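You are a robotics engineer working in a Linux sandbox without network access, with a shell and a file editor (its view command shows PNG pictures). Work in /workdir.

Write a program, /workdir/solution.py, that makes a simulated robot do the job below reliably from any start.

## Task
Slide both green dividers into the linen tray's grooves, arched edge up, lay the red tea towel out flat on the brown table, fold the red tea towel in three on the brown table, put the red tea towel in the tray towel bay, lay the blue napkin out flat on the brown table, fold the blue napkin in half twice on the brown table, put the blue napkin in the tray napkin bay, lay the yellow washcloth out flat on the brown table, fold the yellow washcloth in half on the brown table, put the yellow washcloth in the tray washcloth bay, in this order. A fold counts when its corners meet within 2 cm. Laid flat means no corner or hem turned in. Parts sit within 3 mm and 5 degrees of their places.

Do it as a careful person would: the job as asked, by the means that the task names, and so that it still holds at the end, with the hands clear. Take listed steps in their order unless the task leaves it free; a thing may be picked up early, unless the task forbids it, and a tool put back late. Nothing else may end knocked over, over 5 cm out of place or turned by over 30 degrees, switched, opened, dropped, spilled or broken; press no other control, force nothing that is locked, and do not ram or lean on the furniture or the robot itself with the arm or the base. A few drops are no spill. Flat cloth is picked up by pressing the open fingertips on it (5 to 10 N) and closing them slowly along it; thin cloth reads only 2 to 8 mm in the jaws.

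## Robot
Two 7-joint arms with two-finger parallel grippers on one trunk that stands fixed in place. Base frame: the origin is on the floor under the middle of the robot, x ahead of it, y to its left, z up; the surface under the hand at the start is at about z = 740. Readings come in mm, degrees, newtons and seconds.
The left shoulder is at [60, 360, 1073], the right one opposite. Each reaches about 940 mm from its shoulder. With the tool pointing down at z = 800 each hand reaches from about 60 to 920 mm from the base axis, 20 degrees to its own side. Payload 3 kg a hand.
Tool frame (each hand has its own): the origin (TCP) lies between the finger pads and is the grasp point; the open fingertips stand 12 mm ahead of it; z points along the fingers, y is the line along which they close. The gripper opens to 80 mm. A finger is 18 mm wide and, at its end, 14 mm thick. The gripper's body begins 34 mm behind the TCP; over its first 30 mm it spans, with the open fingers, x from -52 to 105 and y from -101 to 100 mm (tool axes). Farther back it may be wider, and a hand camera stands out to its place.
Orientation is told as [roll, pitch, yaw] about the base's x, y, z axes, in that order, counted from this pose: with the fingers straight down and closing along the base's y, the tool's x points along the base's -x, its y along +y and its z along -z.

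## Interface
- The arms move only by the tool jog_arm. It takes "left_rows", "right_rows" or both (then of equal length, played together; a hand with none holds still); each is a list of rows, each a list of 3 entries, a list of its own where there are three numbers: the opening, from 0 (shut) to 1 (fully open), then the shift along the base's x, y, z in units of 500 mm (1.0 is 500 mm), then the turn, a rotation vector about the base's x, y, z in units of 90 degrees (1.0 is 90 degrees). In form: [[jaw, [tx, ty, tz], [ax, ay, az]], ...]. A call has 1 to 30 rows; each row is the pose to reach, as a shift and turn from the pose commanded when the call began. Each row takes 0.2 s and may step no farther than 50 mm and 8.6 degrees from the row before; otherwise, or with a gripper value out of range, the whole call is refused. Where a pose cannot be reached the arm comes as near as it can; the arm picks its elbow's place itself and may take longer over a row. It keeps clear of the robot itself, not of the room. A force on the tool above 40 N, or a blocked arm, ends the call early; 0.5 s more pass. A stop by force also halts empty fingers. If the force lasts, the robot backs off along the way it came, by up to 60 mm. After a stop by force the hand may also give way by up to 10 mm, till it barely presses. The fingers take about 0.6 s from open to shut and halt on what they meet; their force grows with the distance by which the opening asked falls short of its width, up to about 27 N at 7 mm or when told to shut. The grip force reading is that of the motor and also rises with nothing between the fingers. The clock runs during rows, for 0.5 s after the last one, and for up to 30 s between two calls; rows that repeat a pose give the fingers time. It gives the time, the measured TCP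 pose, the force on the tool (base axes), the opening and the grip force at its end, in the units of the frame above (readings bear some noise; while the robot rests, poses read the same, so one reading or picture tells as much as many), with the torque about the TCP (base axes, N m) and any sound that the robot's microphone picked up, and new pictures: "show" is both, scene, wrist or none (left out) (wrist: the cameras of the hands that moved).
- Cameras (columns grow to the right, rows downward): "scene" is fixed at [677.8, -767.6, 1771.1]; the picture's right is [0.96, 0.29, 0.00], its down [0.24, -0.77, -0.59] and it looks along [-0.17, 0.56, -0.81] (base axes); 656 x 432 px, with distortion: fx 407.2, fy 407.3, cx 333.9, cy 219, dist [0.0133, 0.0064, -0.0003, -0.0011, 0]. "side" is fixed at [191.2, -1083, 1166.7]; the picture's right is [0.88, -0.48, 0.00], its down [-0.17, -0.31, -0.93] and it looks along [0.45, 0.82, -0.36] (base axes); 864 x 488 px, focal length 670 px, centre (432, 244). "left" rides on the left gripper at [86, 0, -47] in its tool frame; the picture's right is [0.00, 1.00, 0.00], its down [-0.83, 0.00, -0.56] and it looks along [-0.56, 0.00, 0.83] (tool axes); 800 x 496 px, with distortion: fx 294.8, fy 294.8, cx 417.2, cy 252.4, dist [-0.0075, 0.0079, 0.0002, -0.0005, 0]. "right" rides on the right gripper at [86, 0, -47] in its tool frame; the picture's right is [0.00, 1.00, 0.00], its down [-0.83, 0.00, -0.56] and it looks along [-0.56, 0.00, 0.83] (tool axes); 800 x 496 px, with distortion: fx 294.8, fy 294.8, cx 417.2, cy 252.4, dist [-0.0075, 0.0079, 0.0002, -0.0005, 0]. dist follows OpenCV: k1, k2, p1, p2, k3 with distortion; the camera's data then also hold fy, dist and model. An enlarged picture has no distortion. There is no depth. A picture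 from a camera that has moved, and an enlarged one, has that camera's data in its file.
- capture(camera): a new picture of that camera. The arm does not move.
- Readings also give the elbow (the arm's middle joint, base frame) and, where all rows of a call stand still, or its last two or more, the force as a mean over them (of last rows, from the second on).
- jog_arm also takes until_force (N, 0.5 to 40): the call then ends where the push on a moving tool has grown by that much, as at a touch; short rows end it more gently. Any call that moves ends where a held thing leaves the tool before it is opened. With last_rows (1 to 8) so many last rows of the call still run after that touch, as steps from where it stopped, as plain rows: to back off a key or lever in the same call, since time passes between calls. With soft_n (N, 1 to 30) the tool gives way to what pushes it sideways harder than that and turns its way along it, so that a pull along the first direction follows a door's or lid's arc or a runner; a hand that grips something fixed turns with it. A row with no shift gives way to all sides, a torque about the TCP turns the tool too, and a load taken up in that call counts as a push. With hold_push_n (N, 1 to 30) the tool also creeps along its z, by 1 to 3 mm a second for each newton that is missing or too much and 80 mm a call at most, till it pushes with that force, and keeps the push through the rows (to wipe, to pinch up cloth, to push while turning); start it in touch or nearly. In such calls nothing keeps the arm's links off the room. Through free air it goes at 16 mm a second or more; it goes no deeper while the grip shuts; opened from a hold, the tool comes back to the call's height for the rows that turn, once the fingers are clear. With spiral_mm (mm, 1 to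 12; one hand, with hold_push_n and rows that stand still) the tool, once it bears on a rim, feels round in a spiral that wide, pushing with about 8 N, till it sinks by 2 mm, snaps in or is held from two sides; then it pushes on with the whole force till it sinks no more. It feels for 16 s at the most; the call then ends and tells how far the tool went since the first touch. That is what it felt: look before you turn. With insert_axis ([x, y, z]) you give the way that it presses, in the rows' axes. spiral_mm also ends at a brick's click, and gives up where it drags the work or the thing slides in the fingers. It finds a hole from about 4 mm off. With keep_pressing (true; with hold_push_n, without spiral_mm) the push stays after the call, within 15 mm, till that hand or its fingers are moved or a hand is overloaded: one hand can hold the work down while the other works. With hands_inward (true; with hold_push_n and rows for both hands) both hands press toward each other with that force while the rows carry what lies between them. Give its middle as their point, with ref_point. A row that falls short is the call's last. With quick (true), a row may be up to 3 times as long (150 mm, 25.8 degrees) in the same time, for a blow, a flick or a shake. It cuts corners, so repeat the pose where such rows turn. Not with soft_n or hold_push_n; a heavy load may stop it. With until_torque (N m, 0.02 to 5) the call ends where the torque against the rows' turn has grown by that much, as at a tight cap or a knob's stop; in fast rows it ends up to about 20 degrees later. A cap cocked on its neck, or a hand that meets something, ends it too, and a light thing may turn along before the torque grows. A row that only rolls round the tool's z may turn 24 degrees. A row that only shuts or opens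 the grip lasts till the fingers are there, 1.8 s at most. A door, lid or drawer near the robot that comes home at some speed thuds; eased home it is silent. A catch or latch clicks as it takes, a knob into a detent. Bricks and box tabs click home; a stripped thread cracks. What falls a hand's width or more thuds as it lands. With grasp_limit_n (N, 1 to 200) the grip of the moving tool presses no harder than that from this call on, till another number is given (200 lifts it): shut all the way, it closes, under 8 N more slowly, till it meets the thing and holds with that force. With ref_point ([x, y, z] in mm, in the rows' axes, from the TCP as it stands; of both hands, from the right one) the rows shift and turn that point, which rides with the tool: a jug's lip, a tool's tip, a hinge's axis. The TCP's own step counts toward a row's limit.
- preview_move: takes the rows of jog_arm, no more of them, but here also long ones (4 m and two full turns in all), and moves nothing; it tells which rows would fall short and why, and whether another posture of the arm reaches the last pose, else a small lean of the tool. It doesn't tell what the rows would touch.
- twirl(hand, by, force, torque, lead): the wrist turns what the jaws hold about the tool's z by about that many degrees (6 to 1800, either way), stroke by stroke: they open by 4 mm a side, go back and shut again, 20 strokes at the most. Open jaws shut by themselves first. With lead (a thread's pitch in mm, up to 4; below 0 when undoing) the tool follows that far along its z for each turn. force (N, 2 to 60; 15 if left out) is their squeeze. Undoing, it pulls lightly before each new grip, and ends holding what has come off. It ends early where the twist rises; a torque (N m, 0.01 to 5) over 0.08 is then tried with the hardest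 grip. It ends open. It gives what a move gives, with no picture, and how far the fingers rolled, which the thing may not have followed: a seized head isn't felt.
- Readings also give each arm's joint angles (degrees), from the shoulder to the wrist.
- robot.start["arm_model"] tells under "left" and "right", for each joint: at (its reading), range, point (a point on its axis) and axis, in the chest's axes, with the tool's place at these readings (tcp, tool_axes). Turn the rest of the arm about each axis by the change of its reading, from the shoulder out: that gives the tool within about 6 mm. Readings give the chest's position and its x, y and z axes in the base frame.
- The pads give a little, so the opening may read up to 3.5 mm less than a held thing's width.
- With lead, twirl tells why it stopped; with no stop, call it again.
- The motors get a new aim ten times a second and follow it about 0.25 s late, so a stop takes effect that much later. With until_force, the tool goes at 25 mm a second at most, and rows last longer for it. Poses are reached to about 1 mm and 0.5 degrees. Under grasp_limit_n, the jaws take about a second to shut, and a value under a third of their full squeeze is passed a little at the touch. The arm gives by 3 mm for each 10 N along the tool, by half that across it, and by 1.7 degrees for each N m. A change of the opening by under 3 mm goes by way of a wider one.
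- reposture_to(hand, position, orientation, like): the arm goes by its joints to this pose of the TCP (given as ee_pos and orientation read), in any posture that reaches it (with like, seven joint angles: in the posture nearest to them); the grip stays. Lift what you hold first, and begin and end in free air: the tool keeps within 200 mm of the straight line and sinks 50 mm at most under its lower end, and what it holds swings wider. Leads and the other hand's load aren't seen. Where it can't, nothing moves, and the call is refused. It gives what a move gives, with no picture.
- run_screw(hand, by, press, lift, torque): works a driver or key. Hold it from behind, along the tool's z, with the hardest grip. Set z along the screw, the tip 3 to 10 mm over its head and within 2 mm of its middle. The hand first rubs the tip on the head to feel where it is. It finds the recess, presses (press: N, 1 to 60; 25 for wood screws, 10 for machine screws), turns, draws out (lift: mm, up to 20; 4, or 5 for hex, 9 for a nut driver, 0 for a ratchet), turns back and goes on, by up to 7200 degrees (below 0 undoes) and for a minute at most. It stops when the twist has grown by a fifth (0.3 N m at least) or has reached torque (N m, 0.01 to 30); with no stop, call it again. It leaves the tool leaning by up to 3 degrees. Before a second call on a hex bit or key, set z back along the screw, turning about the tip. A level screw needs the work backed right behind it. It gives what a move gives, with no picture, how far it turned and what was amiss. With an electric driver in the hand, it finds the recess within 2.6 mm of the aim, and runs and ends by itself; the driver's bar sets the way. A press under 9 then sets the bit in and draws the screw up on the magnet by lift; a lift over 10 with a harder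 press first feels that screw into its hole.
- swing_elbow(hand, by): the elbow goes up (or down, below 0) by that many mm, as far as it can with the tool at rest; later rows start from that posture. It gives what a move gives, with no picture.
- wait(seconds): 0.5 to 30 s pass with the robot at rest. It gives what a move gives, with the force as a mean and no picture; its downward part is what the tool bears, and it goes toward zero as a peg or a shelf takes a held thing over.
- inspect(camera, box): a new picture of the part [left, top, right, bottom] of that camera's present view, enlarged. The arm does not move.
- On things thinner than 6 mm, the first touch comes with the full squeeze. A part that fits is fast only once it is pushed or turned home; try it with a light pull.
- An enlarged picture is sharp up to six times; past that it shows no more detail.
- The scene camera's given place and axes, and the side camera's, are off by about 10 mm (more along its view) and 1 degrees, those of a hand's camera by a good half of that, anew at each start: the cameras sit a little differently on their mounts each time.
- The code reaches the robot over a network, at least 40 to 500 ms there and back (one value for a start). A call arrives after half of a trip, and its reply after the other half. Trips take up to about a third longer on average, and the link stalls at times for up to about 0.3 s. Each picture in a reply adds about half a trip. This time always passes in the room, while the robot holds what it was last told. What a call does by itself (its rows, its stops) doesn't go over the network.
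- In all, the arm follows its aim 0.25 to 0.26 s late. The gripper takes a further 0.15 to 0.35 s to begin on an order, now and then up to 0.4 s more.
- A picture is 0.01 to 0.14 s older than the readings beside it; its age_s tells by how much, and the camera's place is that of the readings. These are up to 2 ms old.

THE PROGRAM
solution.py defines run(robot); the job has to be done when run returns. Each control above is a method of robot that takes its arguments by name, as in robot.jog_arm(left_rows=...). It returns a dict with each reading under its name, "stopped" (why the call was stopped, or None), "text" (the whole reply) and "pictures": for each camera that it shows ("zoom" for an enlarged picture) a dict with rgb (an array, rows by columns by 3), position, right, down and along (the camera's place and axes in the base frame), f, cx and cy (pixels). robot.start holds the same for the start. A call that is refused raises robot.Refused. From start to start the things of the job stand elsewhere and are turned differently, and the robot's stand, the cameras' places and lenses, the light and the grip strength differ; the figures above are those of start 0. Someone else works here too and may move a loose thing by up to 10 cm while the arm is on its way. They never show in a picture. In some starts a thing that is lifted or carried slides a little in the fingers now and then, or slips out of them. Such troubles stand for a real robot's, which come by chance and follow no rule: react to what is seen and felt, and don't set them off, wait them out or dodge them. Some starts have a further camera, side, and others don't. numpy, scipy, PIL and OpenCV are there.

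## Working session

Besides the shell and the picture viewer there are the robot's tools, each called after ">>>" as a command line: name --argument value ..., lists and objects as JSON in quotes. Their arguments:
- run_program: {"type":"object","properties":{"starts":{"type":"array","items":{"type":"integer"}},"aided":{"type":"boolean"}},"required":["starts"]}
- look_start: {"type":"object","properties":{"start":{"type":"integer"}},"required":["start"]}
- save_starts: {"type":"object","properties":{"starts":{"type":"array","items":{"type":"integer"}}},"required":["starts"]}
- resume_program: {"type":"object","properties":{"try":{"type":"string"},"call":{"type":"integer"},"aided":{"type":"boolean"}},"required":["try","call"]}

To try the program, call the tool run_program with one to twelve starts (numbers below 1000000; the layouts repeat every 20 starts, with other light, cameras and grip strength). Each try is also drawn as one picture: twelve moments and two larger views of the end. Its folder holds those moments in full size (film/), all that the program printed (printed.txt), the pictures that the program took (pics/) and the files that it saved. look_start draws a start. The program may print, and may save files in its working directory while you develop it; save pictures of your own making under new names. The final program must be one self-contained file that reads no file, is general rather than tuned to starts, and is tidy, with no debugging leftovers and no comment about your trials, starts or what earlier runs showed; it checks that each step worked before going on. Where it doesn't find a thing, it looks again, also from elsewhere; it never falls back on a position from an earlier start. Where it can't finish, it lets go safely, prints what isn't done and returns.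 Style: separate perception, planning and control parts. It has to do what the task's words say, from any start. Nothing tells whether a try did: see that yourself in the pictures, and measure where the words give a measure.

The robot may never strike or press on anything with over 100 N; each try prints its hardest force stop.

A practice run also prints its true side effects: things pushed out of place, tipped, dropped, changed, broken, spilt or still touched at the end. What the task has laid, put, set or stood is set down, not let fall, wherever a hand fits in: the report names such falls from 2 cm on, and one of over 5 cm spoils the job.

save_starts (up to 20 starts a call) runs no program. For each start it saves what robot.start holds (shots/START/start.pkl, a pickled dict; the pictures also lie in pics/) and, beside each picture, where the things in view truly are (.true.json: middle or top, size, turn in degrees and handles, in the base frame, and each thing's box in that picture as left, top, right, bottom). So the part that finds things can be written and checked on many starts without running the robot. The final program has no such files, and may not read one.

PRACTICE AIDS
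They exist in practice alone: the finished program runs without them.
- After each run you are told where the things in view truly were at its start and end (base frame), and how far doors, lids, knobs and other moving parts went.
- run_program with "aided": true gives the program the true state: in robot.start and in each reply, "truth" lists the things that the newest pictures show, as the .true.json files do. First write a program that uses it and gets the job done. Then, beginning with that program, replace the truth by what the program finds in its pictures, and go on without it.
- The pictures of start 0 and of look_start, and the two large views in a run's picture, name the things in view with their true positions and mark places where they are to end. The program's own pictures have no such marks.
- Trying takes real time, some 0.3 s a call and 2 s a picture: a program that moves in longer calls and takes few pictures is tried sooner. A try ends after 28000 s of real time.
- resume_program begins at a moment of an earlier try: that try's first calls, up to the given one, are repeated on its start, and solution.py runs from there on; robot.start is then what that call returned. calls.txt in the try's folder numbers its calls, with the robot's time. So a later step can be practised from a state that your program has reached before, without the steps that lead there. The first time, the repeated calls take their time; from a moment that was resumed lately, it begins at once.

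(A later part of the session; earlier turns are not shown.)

View /workdir/v/a.png

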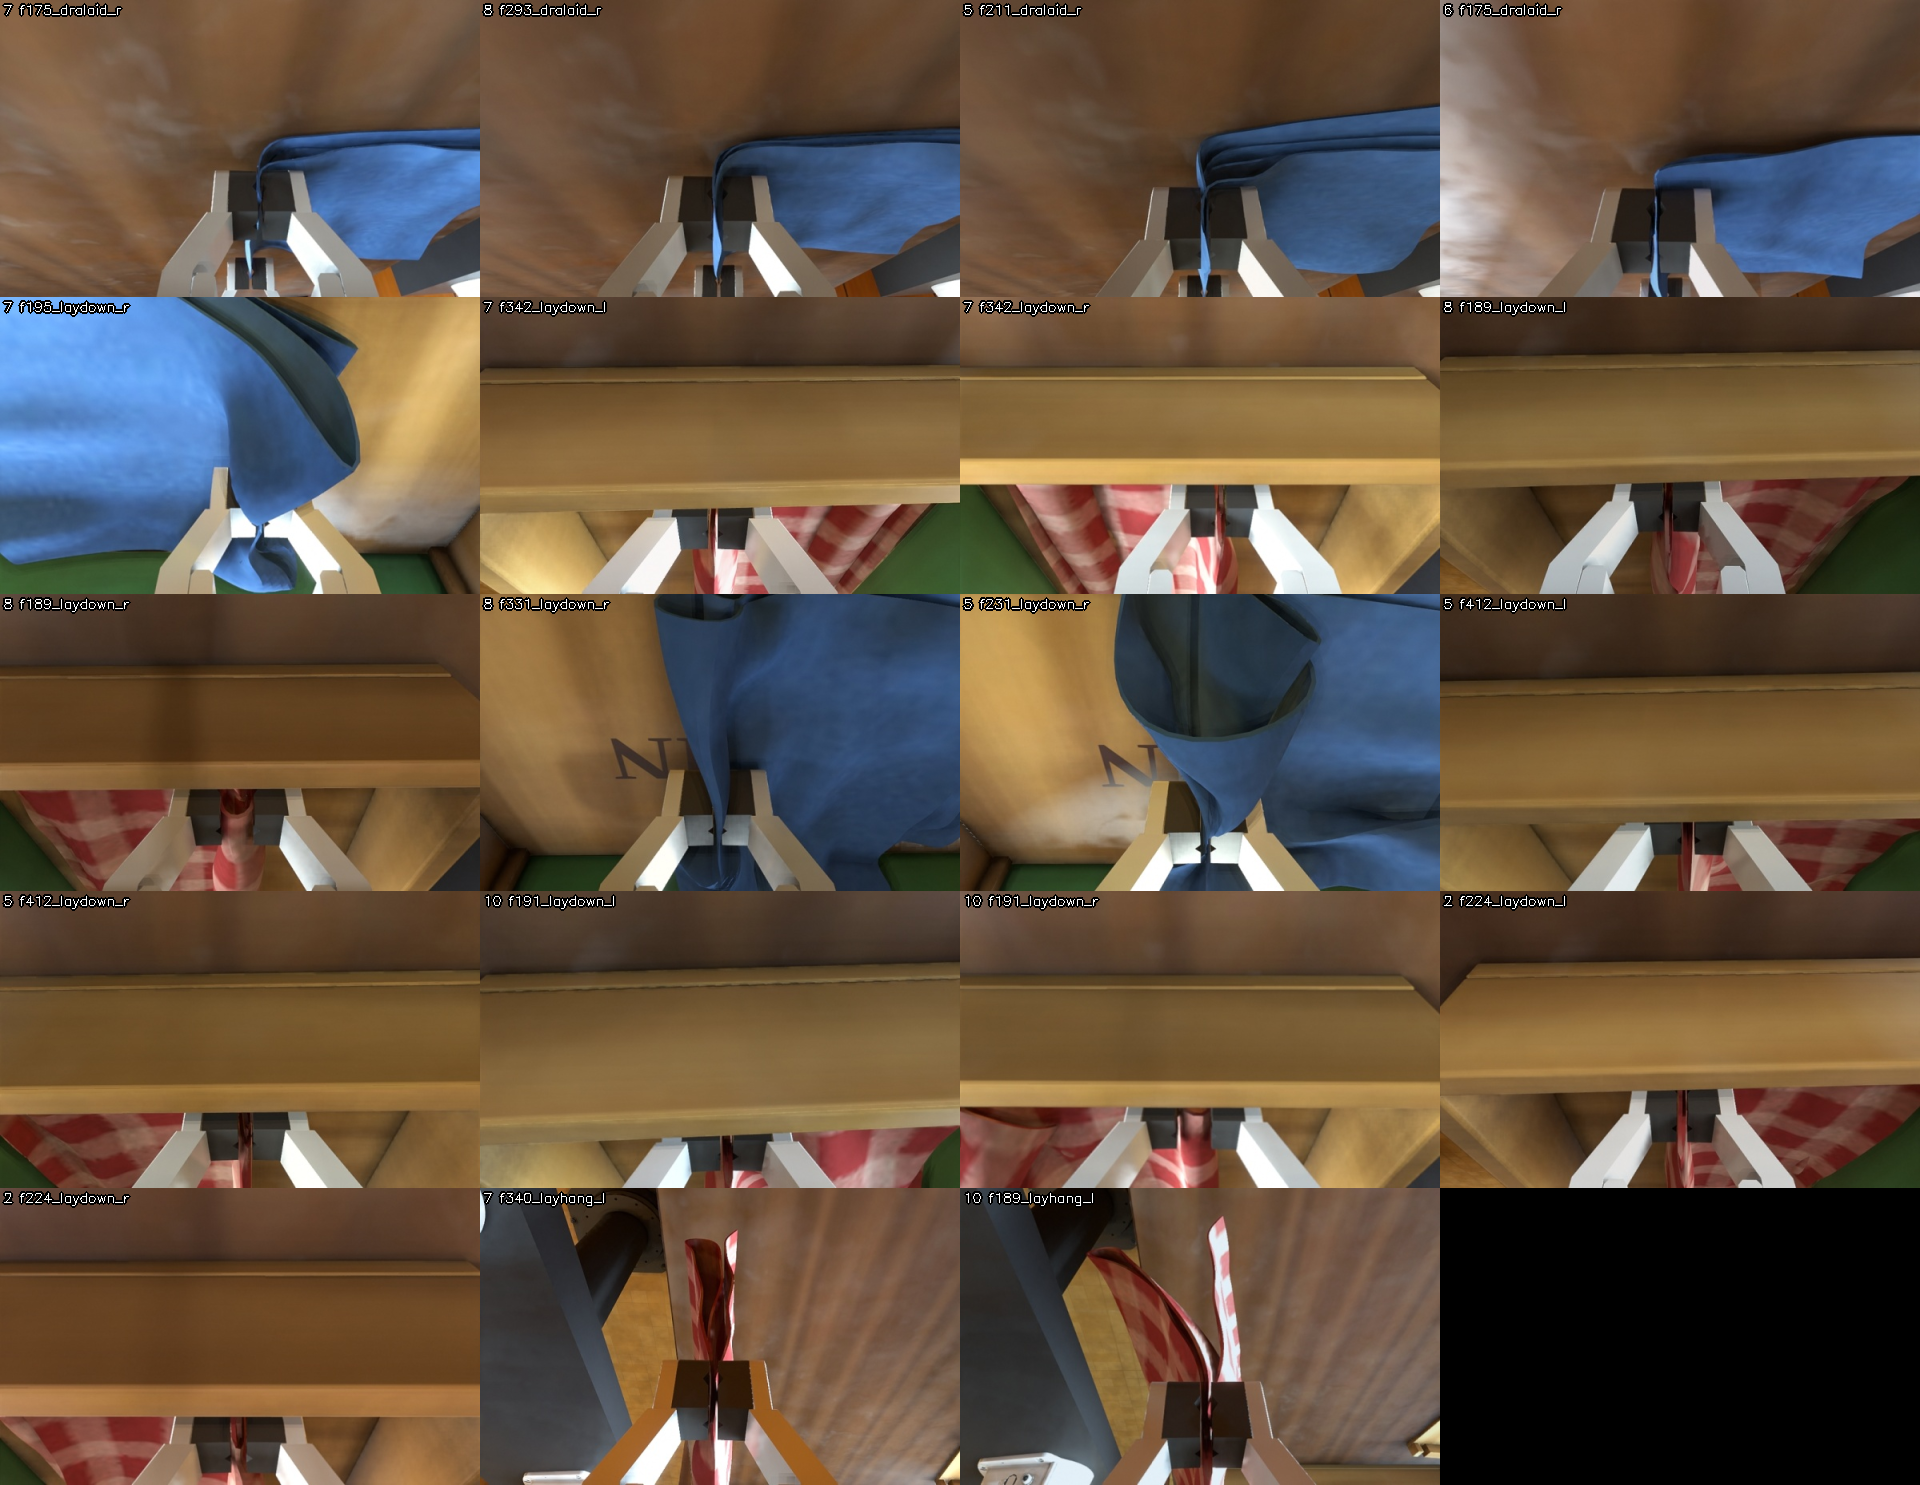

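```bash
cd /workdir; ls; wc -l src/*.py; cat src/a_base.py src/d_cloth.py
```

```text
__pycache__
dev
log.txt
pics
runs
shots
solution.py
src
start0
v
  121 src/a_base.py
  141 src/b_camera.py
  214 src/c_rigid.py
  160 src/d_cloth.py
  185 src/e_plan.py
  325 src/f_cloth_plan.py
  155 src/g_arms.py
   73 src/h_scene.py
  188 src/i_dividers.py
  259 src/j_cloth.py
  151 src/k_linen.py
   20 src/z_job.py
 1992 total
"""Fits the linen tray's two dividers, then spreads, folds and stows three cloths.

Lengths are in mm, angles in degrees, places in the robot's base frame. The parts:
geometry, perception (pictures to poses and outlines), planning (poses and outlines to
grasps and paths), control (the arms) and the job that ties them together.
"""
import itertools
import math
from collections import namedtuple

import cv2
import numpy as np
from scipy import ndimage
from scipy.optimize import least_squares
from scipy.spatial.transform import Rotation

# The robot.
HANDS = ("left", "right")
SHOULDER = {"left": (60.0, 360.0, 1073.0), "right": (60.0, -360.0, 1073.0)}
UPPER_ARM, FOREARM = 326.6, 392.8
ARM_LENGTH, ARM_FOLDED = 719.0, 235.0  # shoulder to wrist, at the most and at the least
WRIST_BACK, WRIST_ASIDE = 207.0, 88.0  # the wrist, from the TCP
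FINGERTIP = 12.3                       # ahead of the TCP
FULL_OPENING = 80.0
CAMERA_AT = np.array([86.0, 0.0, -47.0])
CAMERA_ALONG = np.array([-0.559, 0.0, 0.829])
NOMINAL_TABLE = 740.0

# The tray and its dividers.
TRAY_LENGTH, TRAY_WIDTH = 580.0, 313.0
TRAY_RIM, TRAY_FLOOR = 45.0, 8.0       # above the table
GROOVE_AT, RIB_OUTSIDE = 98.0, 12.4    # from the tray's middle, from the groove's middle
BAY_PITCH = 191.5
DIVIDER_THICK, DIVIDER_LENGTH, DIVIDER_HEIGHT = 10.0, 292.0, 52.0
ARCH_RUN, ARCH_RISE = 36.0, 15.0
REST_LENGTH, REST_WIDTH = 180.0, 80.0

# How the fingers shut on cloth: how far in from its border or a line the inner one starts, their
# opening, the inner one's share of the travel, the push on the table and how much lower the outer
# one stands. Layers gather together only while they slide on the table: so far the hand goes
# sideways for each millimetre that it shuts, and at least so wide a grip on all of them reads.
Nip = namedtuple("Nip", "bite opening drift press step slide least", defaults=(0, 0, 0))
HEM_NIP, LINE_NIP = Nip(30, 40, 0, 7), Nip(20, 40, 0.5, 7)
PLIES_NIP = Nip(22, 44, 0.5, 7, 0, 1.75, 2.65)
SPINE_NIP, STACK_NIP = Nip(46, 54, 0.5, 9, 2.5, 1.5, 2.5), Nip(46, 50, 0.5, 9)

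# The cloths, in the order of their bays. For a fold the cloth is pinched along the line at a share
# of its extent from the side that lies farthest along a way, and laid down along that way; it is
# then so many layers thick and so long along x and y. It is stowed by the side that lies farthest
# along its handle, and drawn into its bay along its lead.
Fold = namedtuple("Fold", "way share nip layers extent")
Cloth = namedtuple("Cloth", "name colour length width thick folds handle nip lead")
TOWEL = Cloth("red tea towel", "red", 420.0, 252.0, 1.3,
              (Fold((1, 0), 0.672, LINE_NIP, 3, (140, 252)),), (1, 0), SPINE_NIP, (-1, 0))
NAPKIN = Cloth("blue napkin", "blue", 290.0, 290.0, 0.9,
               (Fold((0, 1), 0.5, LINE_NIP, 2, (290, 145)), Fold((1, 0), 0.483, PLIES_NIP, 4, (145, 145))),
               (1, 0), SPINE_NIP, (0, -1))
WASHCLOTH = Cloth("yellow washcloth", "yellow", 260.0, 260.0, 3.1,
                  (Fold((1, 0), 0.5, LINE_NIP, 2, (134, 262)),), (0, 1), STACK_NIP, (0, 1))
CLOTHS = (TOWEL, NAPKIN, WASHCLOTH)


class Unfinished(Exception):
    """A step could not be brought to its end."""


# ======================================================================================
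# Geometry
# ======================================================================================

UP = np.array([0.0, 0.0, 1.0])
Pose = namedtuple("Pose", "at axes")


def vec(*values):
    return np.array(values, float)


def size(v):
    return float(np.linalg.norm(v))


def unit(v):
    return np.asarray(v, float) / max(size(v), 1e-9)


def lifted(xy, z):
    """The point or points with these x and y at height z."""
    xy = np.asarray(xy, float)[..., :2]
    return np.concatenate([xy, np.full(xy.shape[:-1] + (1,), float(z))], axis=-1)


def heading(v):
    return math.degrees(math.atan2(v[1], v[0]))


def toward(angle):
    return vec(math.cos(math.radians(angle)), math.sin(math.radians(angle)))


def left_of(v):
    return vec(-v[1], v[0])


def cross2(a, b):
    return a[..., 0] * b[..., 1] - a[..., 1] * b[..., 0]


def turn(axis, angle):
    return Rotation.from_rotvec(unit(axis) * math.radians(angle)).as_matrix()


def angle_of(rotation):
    return math.degrees(Rotation.from_matrix(rotation).magnitude())


def tool(yaw=0.0, pitch=0.0, roll=0.0):
    """The tool's axes for an orientation as the robot tells it."""
    return (Rotation.from_euler("xyz", [roll, pitch, yaw], degrees=True).as_matrix()
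            @ np.diag([-1.0, 1.0, -1.0]))


# ======================================================================================
# Perception: cloths
# ======================================================================================

Tip = namedtuple("Tip", "at index arms inward angle trueness")


def cloth_tones(plan, area):
    """For each colour, where a map shows it for sure and where it may, judged against the table."""
    rgb = cv2.GaussianBlur(plan.rgb.astype(np.float32), (0, 0), 0.8)
    tone = np.log(rgb + 4)
    sample = tone[area][::7]
    warm, sandy = sample[:, 0] - sample[:, 1], sample[:, 1] - sample[:, 2]
    brown = ((warm > 0.08) & (warm < 0.5) & (sandy > 0.08) & (sandy < 0.55)
             & (abs(warm - sandy) < 0.2) & (sample[:, 1] < 5.1))
    tone -= np.median(sample[brown] if brown.sum() > 200 else sample, axis=0)
    u, v, light = tone[..., 0] - tone[..., 1], tone[..., 1] - tone[..., 2], tone.mean(-1)
    glaring = (rgb[..., 1] > 232) & (rgb.max(-1) > 246)
    sure = {"red": (u - v > 0.42) & (u > 0.25) & (light > -0.7),
            "blue": (u + v < -1.1) & (v < -0.45) & (light > -1),
            "yellow": (v - u > 0.55) & (u > -0.42) & (light > -0.3)
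            | glaring & (rgb[..., 0] > 246) & (rgb[..., 2] < 200)}
    likely = {"red": (u - v > 0.24) & (light > -0.55) | glaring
              | (light > 0.5) & (v - u < 0.15) & (u + v > -0.75),
              "blue": (u + v < -0.8) & (v < -0.35) | glaring & (rgb[..., 2] > rgb[..., 0]),
              "yellow": (v - u > 0.3) & (u > -0.45) & (light > -0.1)
              | (v - u > 0.6) & (u > -0.3) & (light > -0.9)
              | (glaring | (light > 0.6) & (u < -0.08)) & (rgb[..., 2] <= rgb[..., 0])}
    return {colour: morph(mask & area, cv2.MORPH_OPEN, 2) for colour, mask in sure.items()}, likely


def cloth_mask(plan, colour, area, wood=False):
    """The region of a map that the cloth of this colour covers, or None; pale wood can look yellow."""
    area = area & plan.seen
    if area.sum() < 5000:
        return None
    sure, likely = cloth_tones(plan, area)
    sure["yellow"] &= np.logical_not(wood)
    if not sure[colour].any():
        return None
    distance = {name: ndimage.distance_transform_edt(~mask) for name, mask in sure.items() if mask.any()}
    nearest = distance[colour] < np.min(list(distance.values()), axis=0) + 3
    mask = likely[colour] & area & nearest & (distance[colour] < (42 if colour == "red" else 120))
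    mask = morph(ndimage.binary_fill_holes(morph(mask, cv2.MORPH_CLOSE, 2)), cv2.MORPH_OPEN, 1)
    labels, count = ndimage.label(mask)
    mask = labels == 1 + np.argmax(np.bincount(labels[sure[colour]], minlength=count + 2)[1:])
    return mask if mask.sum() > 3000 else None


def bay_mask(plan, colour, area):
    """The region of a map of the tray that the cloth of this colour covers, or None; judged against the wood."""
    rgb = cv2.GaussianBlur(plan.rgb.astype(np.float32), (0, 0), 0.8)
    u, v = np.moveaxis(-np.diff(np.log(rgb + 4)), -1, 0)
    area = area & plan.seen
    wooden = area & (u > 0) & (u < 0.42) & (v > 0.28) & (v < 0.75)
    if wooden.sum() > 500:
        u, v = u - np.median(u[wooden]), v - np.median(v[wooden])
    mask = {"red": (u - v > 0.22) & (v < -0.1),
            "blue": (u + v < -0.6) & (v < -0.35) & (v - u < 0.4) & (rgb[..., 2] >= rgb[..., 1] - 1),
            "yellow": (u > -0.42) & (v - u > 0.28 + 2 * np.maximum(u, 0)) | (rgb[..., :2].min(-1) > 238)}
    mask = morph(ndimage.binary_fill_holes(morph(mask[colour] & area, cv2.MORPH_CLOSE, 1)), cv2.MORPH_OPEN, 2)
    labels, count = ndimage.label(mask)
    mask = labels == 1 + np.argmax(np.bincount(labels.ravel(), minlength=count + 2)[1:])
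    return mask if mask.sum() > 3000 else None


def fit_line(points):
    """A point on the best line, its direction from first to last, and the scatter about it."""
    middle = points.mean(0)
    _, spread, ways = np.linalg.svd(points - middle, full_matrices=False)
    return middle, ways[0] * np.sign(ways[0] @ (points[-1] - points[0])), spread[1] / math.sqrt(len(points))


def bell(value, width):
    return math.exp(-0.5 * (value / width) ** 2)


class Outline:
    """A cloth's border on the table, counter-clockwise with a point every millimetre."""

    def __init__(self, plan, mask):
        self.plan, self.mask = plan, mask
        self.area, self.centre = float(mask.sum()), plan.xy[mask].mean(0)
        self.cut_off = (mask & ~ndimage.binary_erosion(plan.seen, iterations=3)).sum() > 20
        loop = ndimage.gaussian_filter1d(plan.place(max(contours(mask), key=len)), 1.5, axis=0, mode="wrap")
        loop = loop if cross2(loop, np.roll(loop, -1, 0)).sum() > 0 else loop[::-1]
        loop = np.vstack([loop, loop[:1]])
        run = np.r_[0, np.cumsum(np.linalg.norm(np.diff(loop, axis=0), axis=1))]
        self.points = np.column_stack([np.interp(np.arange(run[-1]), run, values) for values in loop.T])
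        before = self.points - np.roll(self.points, 16, 0)
        after = np.roll(self.points, -16, 0) - self.points
        bend = np.degrees(np.arctan2(cross2(before, after), (before * after).sum(1)))
        peaks = (bend > 30) & (bend >= ndimage.maximum_filter1d(bend, 31, mode="wrap"))
        self.tips = [self.tip(index) for index in np.flatnonzero(peaks)]

    def arc(self, first, last):
        """The border's points from one index on to another."""
        count = len(self.points)
        return self.points[(first + np.arange((last - first) % count + 1)) % count]

    def tip(self, index):
        """A bend of the border, with how much it looks like one of the cloth's own corners."""
        (a, back, rough_a), (b, on, rough_b) = (fit_line(self.arc(index - 36, index - 5)[::-1]),
                                                fit_line(self.arc(index + 5, index + 36)))
        angle, at = math.degrees(math.acos(np.clip(back @ on, -1, 1))), self.points[index]
        meet = a + back * cross2(b - a, on) / cross2(back, on) if 12 < angle < 168 else at
        blunt = np.linalg.norm(self.arc(index - 8, index + 8) - meet, axis=1).min()
        trueness = (bell(angle - 89, 12) * bell(max(blunt - 2, 0), 2.5)
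                    * bell(max(rough_a, rough_b, 0.45) - 0.45, 0.8))
        inward = unit(back + on) if angle < 120 else unit(left_of(on - back))
        return Tip(meet if blunt < 4 else at, index, (back, on), inward, angle, trueness)

    def covers(self, xy):
        """True for those places that lie on the cloth."""
        column, row = np.moveaxis(np.clip(np.round(self.plan.pixel(xy)).astype(int), 0, len(self.mask) - 1), -1, 0)
        return self.mask[row, column]

    def box(self):
        """The corners of the smallest rectangle round the cloth."""
        return cv2.boxPoints(cv2.minAreaRect(self.points.astype(np.float32))).astype(float)

    def corners(self):
        """The border's outermost points toward the four corners of its box, counter-clockwise."""
        box = self.box()
        ways = [unit(box[k] - box[k - 1]) + unit(box[k] - box[(k + 1) % 4]) for k in range(4)]
        return sorted((self.tip(int(np.argmax(self.points @ way))) for way in ways), key=lambda tip: tip.index)


class Frame:
    """The four-sided figure that an outline's straight sides make, and how far the outline strays."""

    def __init__(self, outline, way=(1, 0)):
        tips = outline.corners()
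        first = max(range(4), key=lambda k: (tips[k - 1].at + tips[k].at) @ way)
        self.tips = [tips[(first + k) % 4] for k in (-2, -1, 0, 1)]
        arcs = [outline.arc(self.tips[k - 1].index, self.tips[k].index) for k in range(4)]
        lines = [fit_line(arc[len(arc) // 8:len(arc) - len(arc) // 8]) for arc in arcs]
        self.corners = np.array([a + u * cross2(b - a, v) / max(cross2(u, v), 0.1)
                                 for (a, u, _), (b, v, _) in zip(lines, lines[1:] + lines[:1])])
        self.sides = np.linalg.norm(self.corners - np.roll(self.corners, 1, 0), axis=1)
        self.cut = np.array([np.linalg.norm(outline.points - corner, axis=1).min() * (not outline.covers(corner))
                             for corner in self.corners])
        self.bulge = max(abs(cross2(way, arc - at)).max() for arc, (at, way, _) in zip(arcs, lines))


def is_flat(outline, cloth, leeway=0.0):
    """True if the whole cloth shows, its length along x, with square corners and straight hems."""
    frame = Frame(outline)
    error = frame.sides - (cloth.width, cloth.length) * 2
    return (frame.cut.max() < 7.8 + leeway and frame.bulge < 11 + 1.5 * leeway
            and error.min() > -8 - 0.018 * cloth.length - leeway / 2 and error.max() < 13)


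def is_folded(outline, fold):
    """True if the outline is the one that this fold makes when the corners meet."""
    frame = Frame(outline)
    sides = vec(*fold.extent[::-1] * 2)
    error = frame.sides - sides
    return frame.cut.max() < 15 and frame.bulge < 15 and error.min() > -15 and (error < np.where(sides > 200, 18, 13)).all()
```

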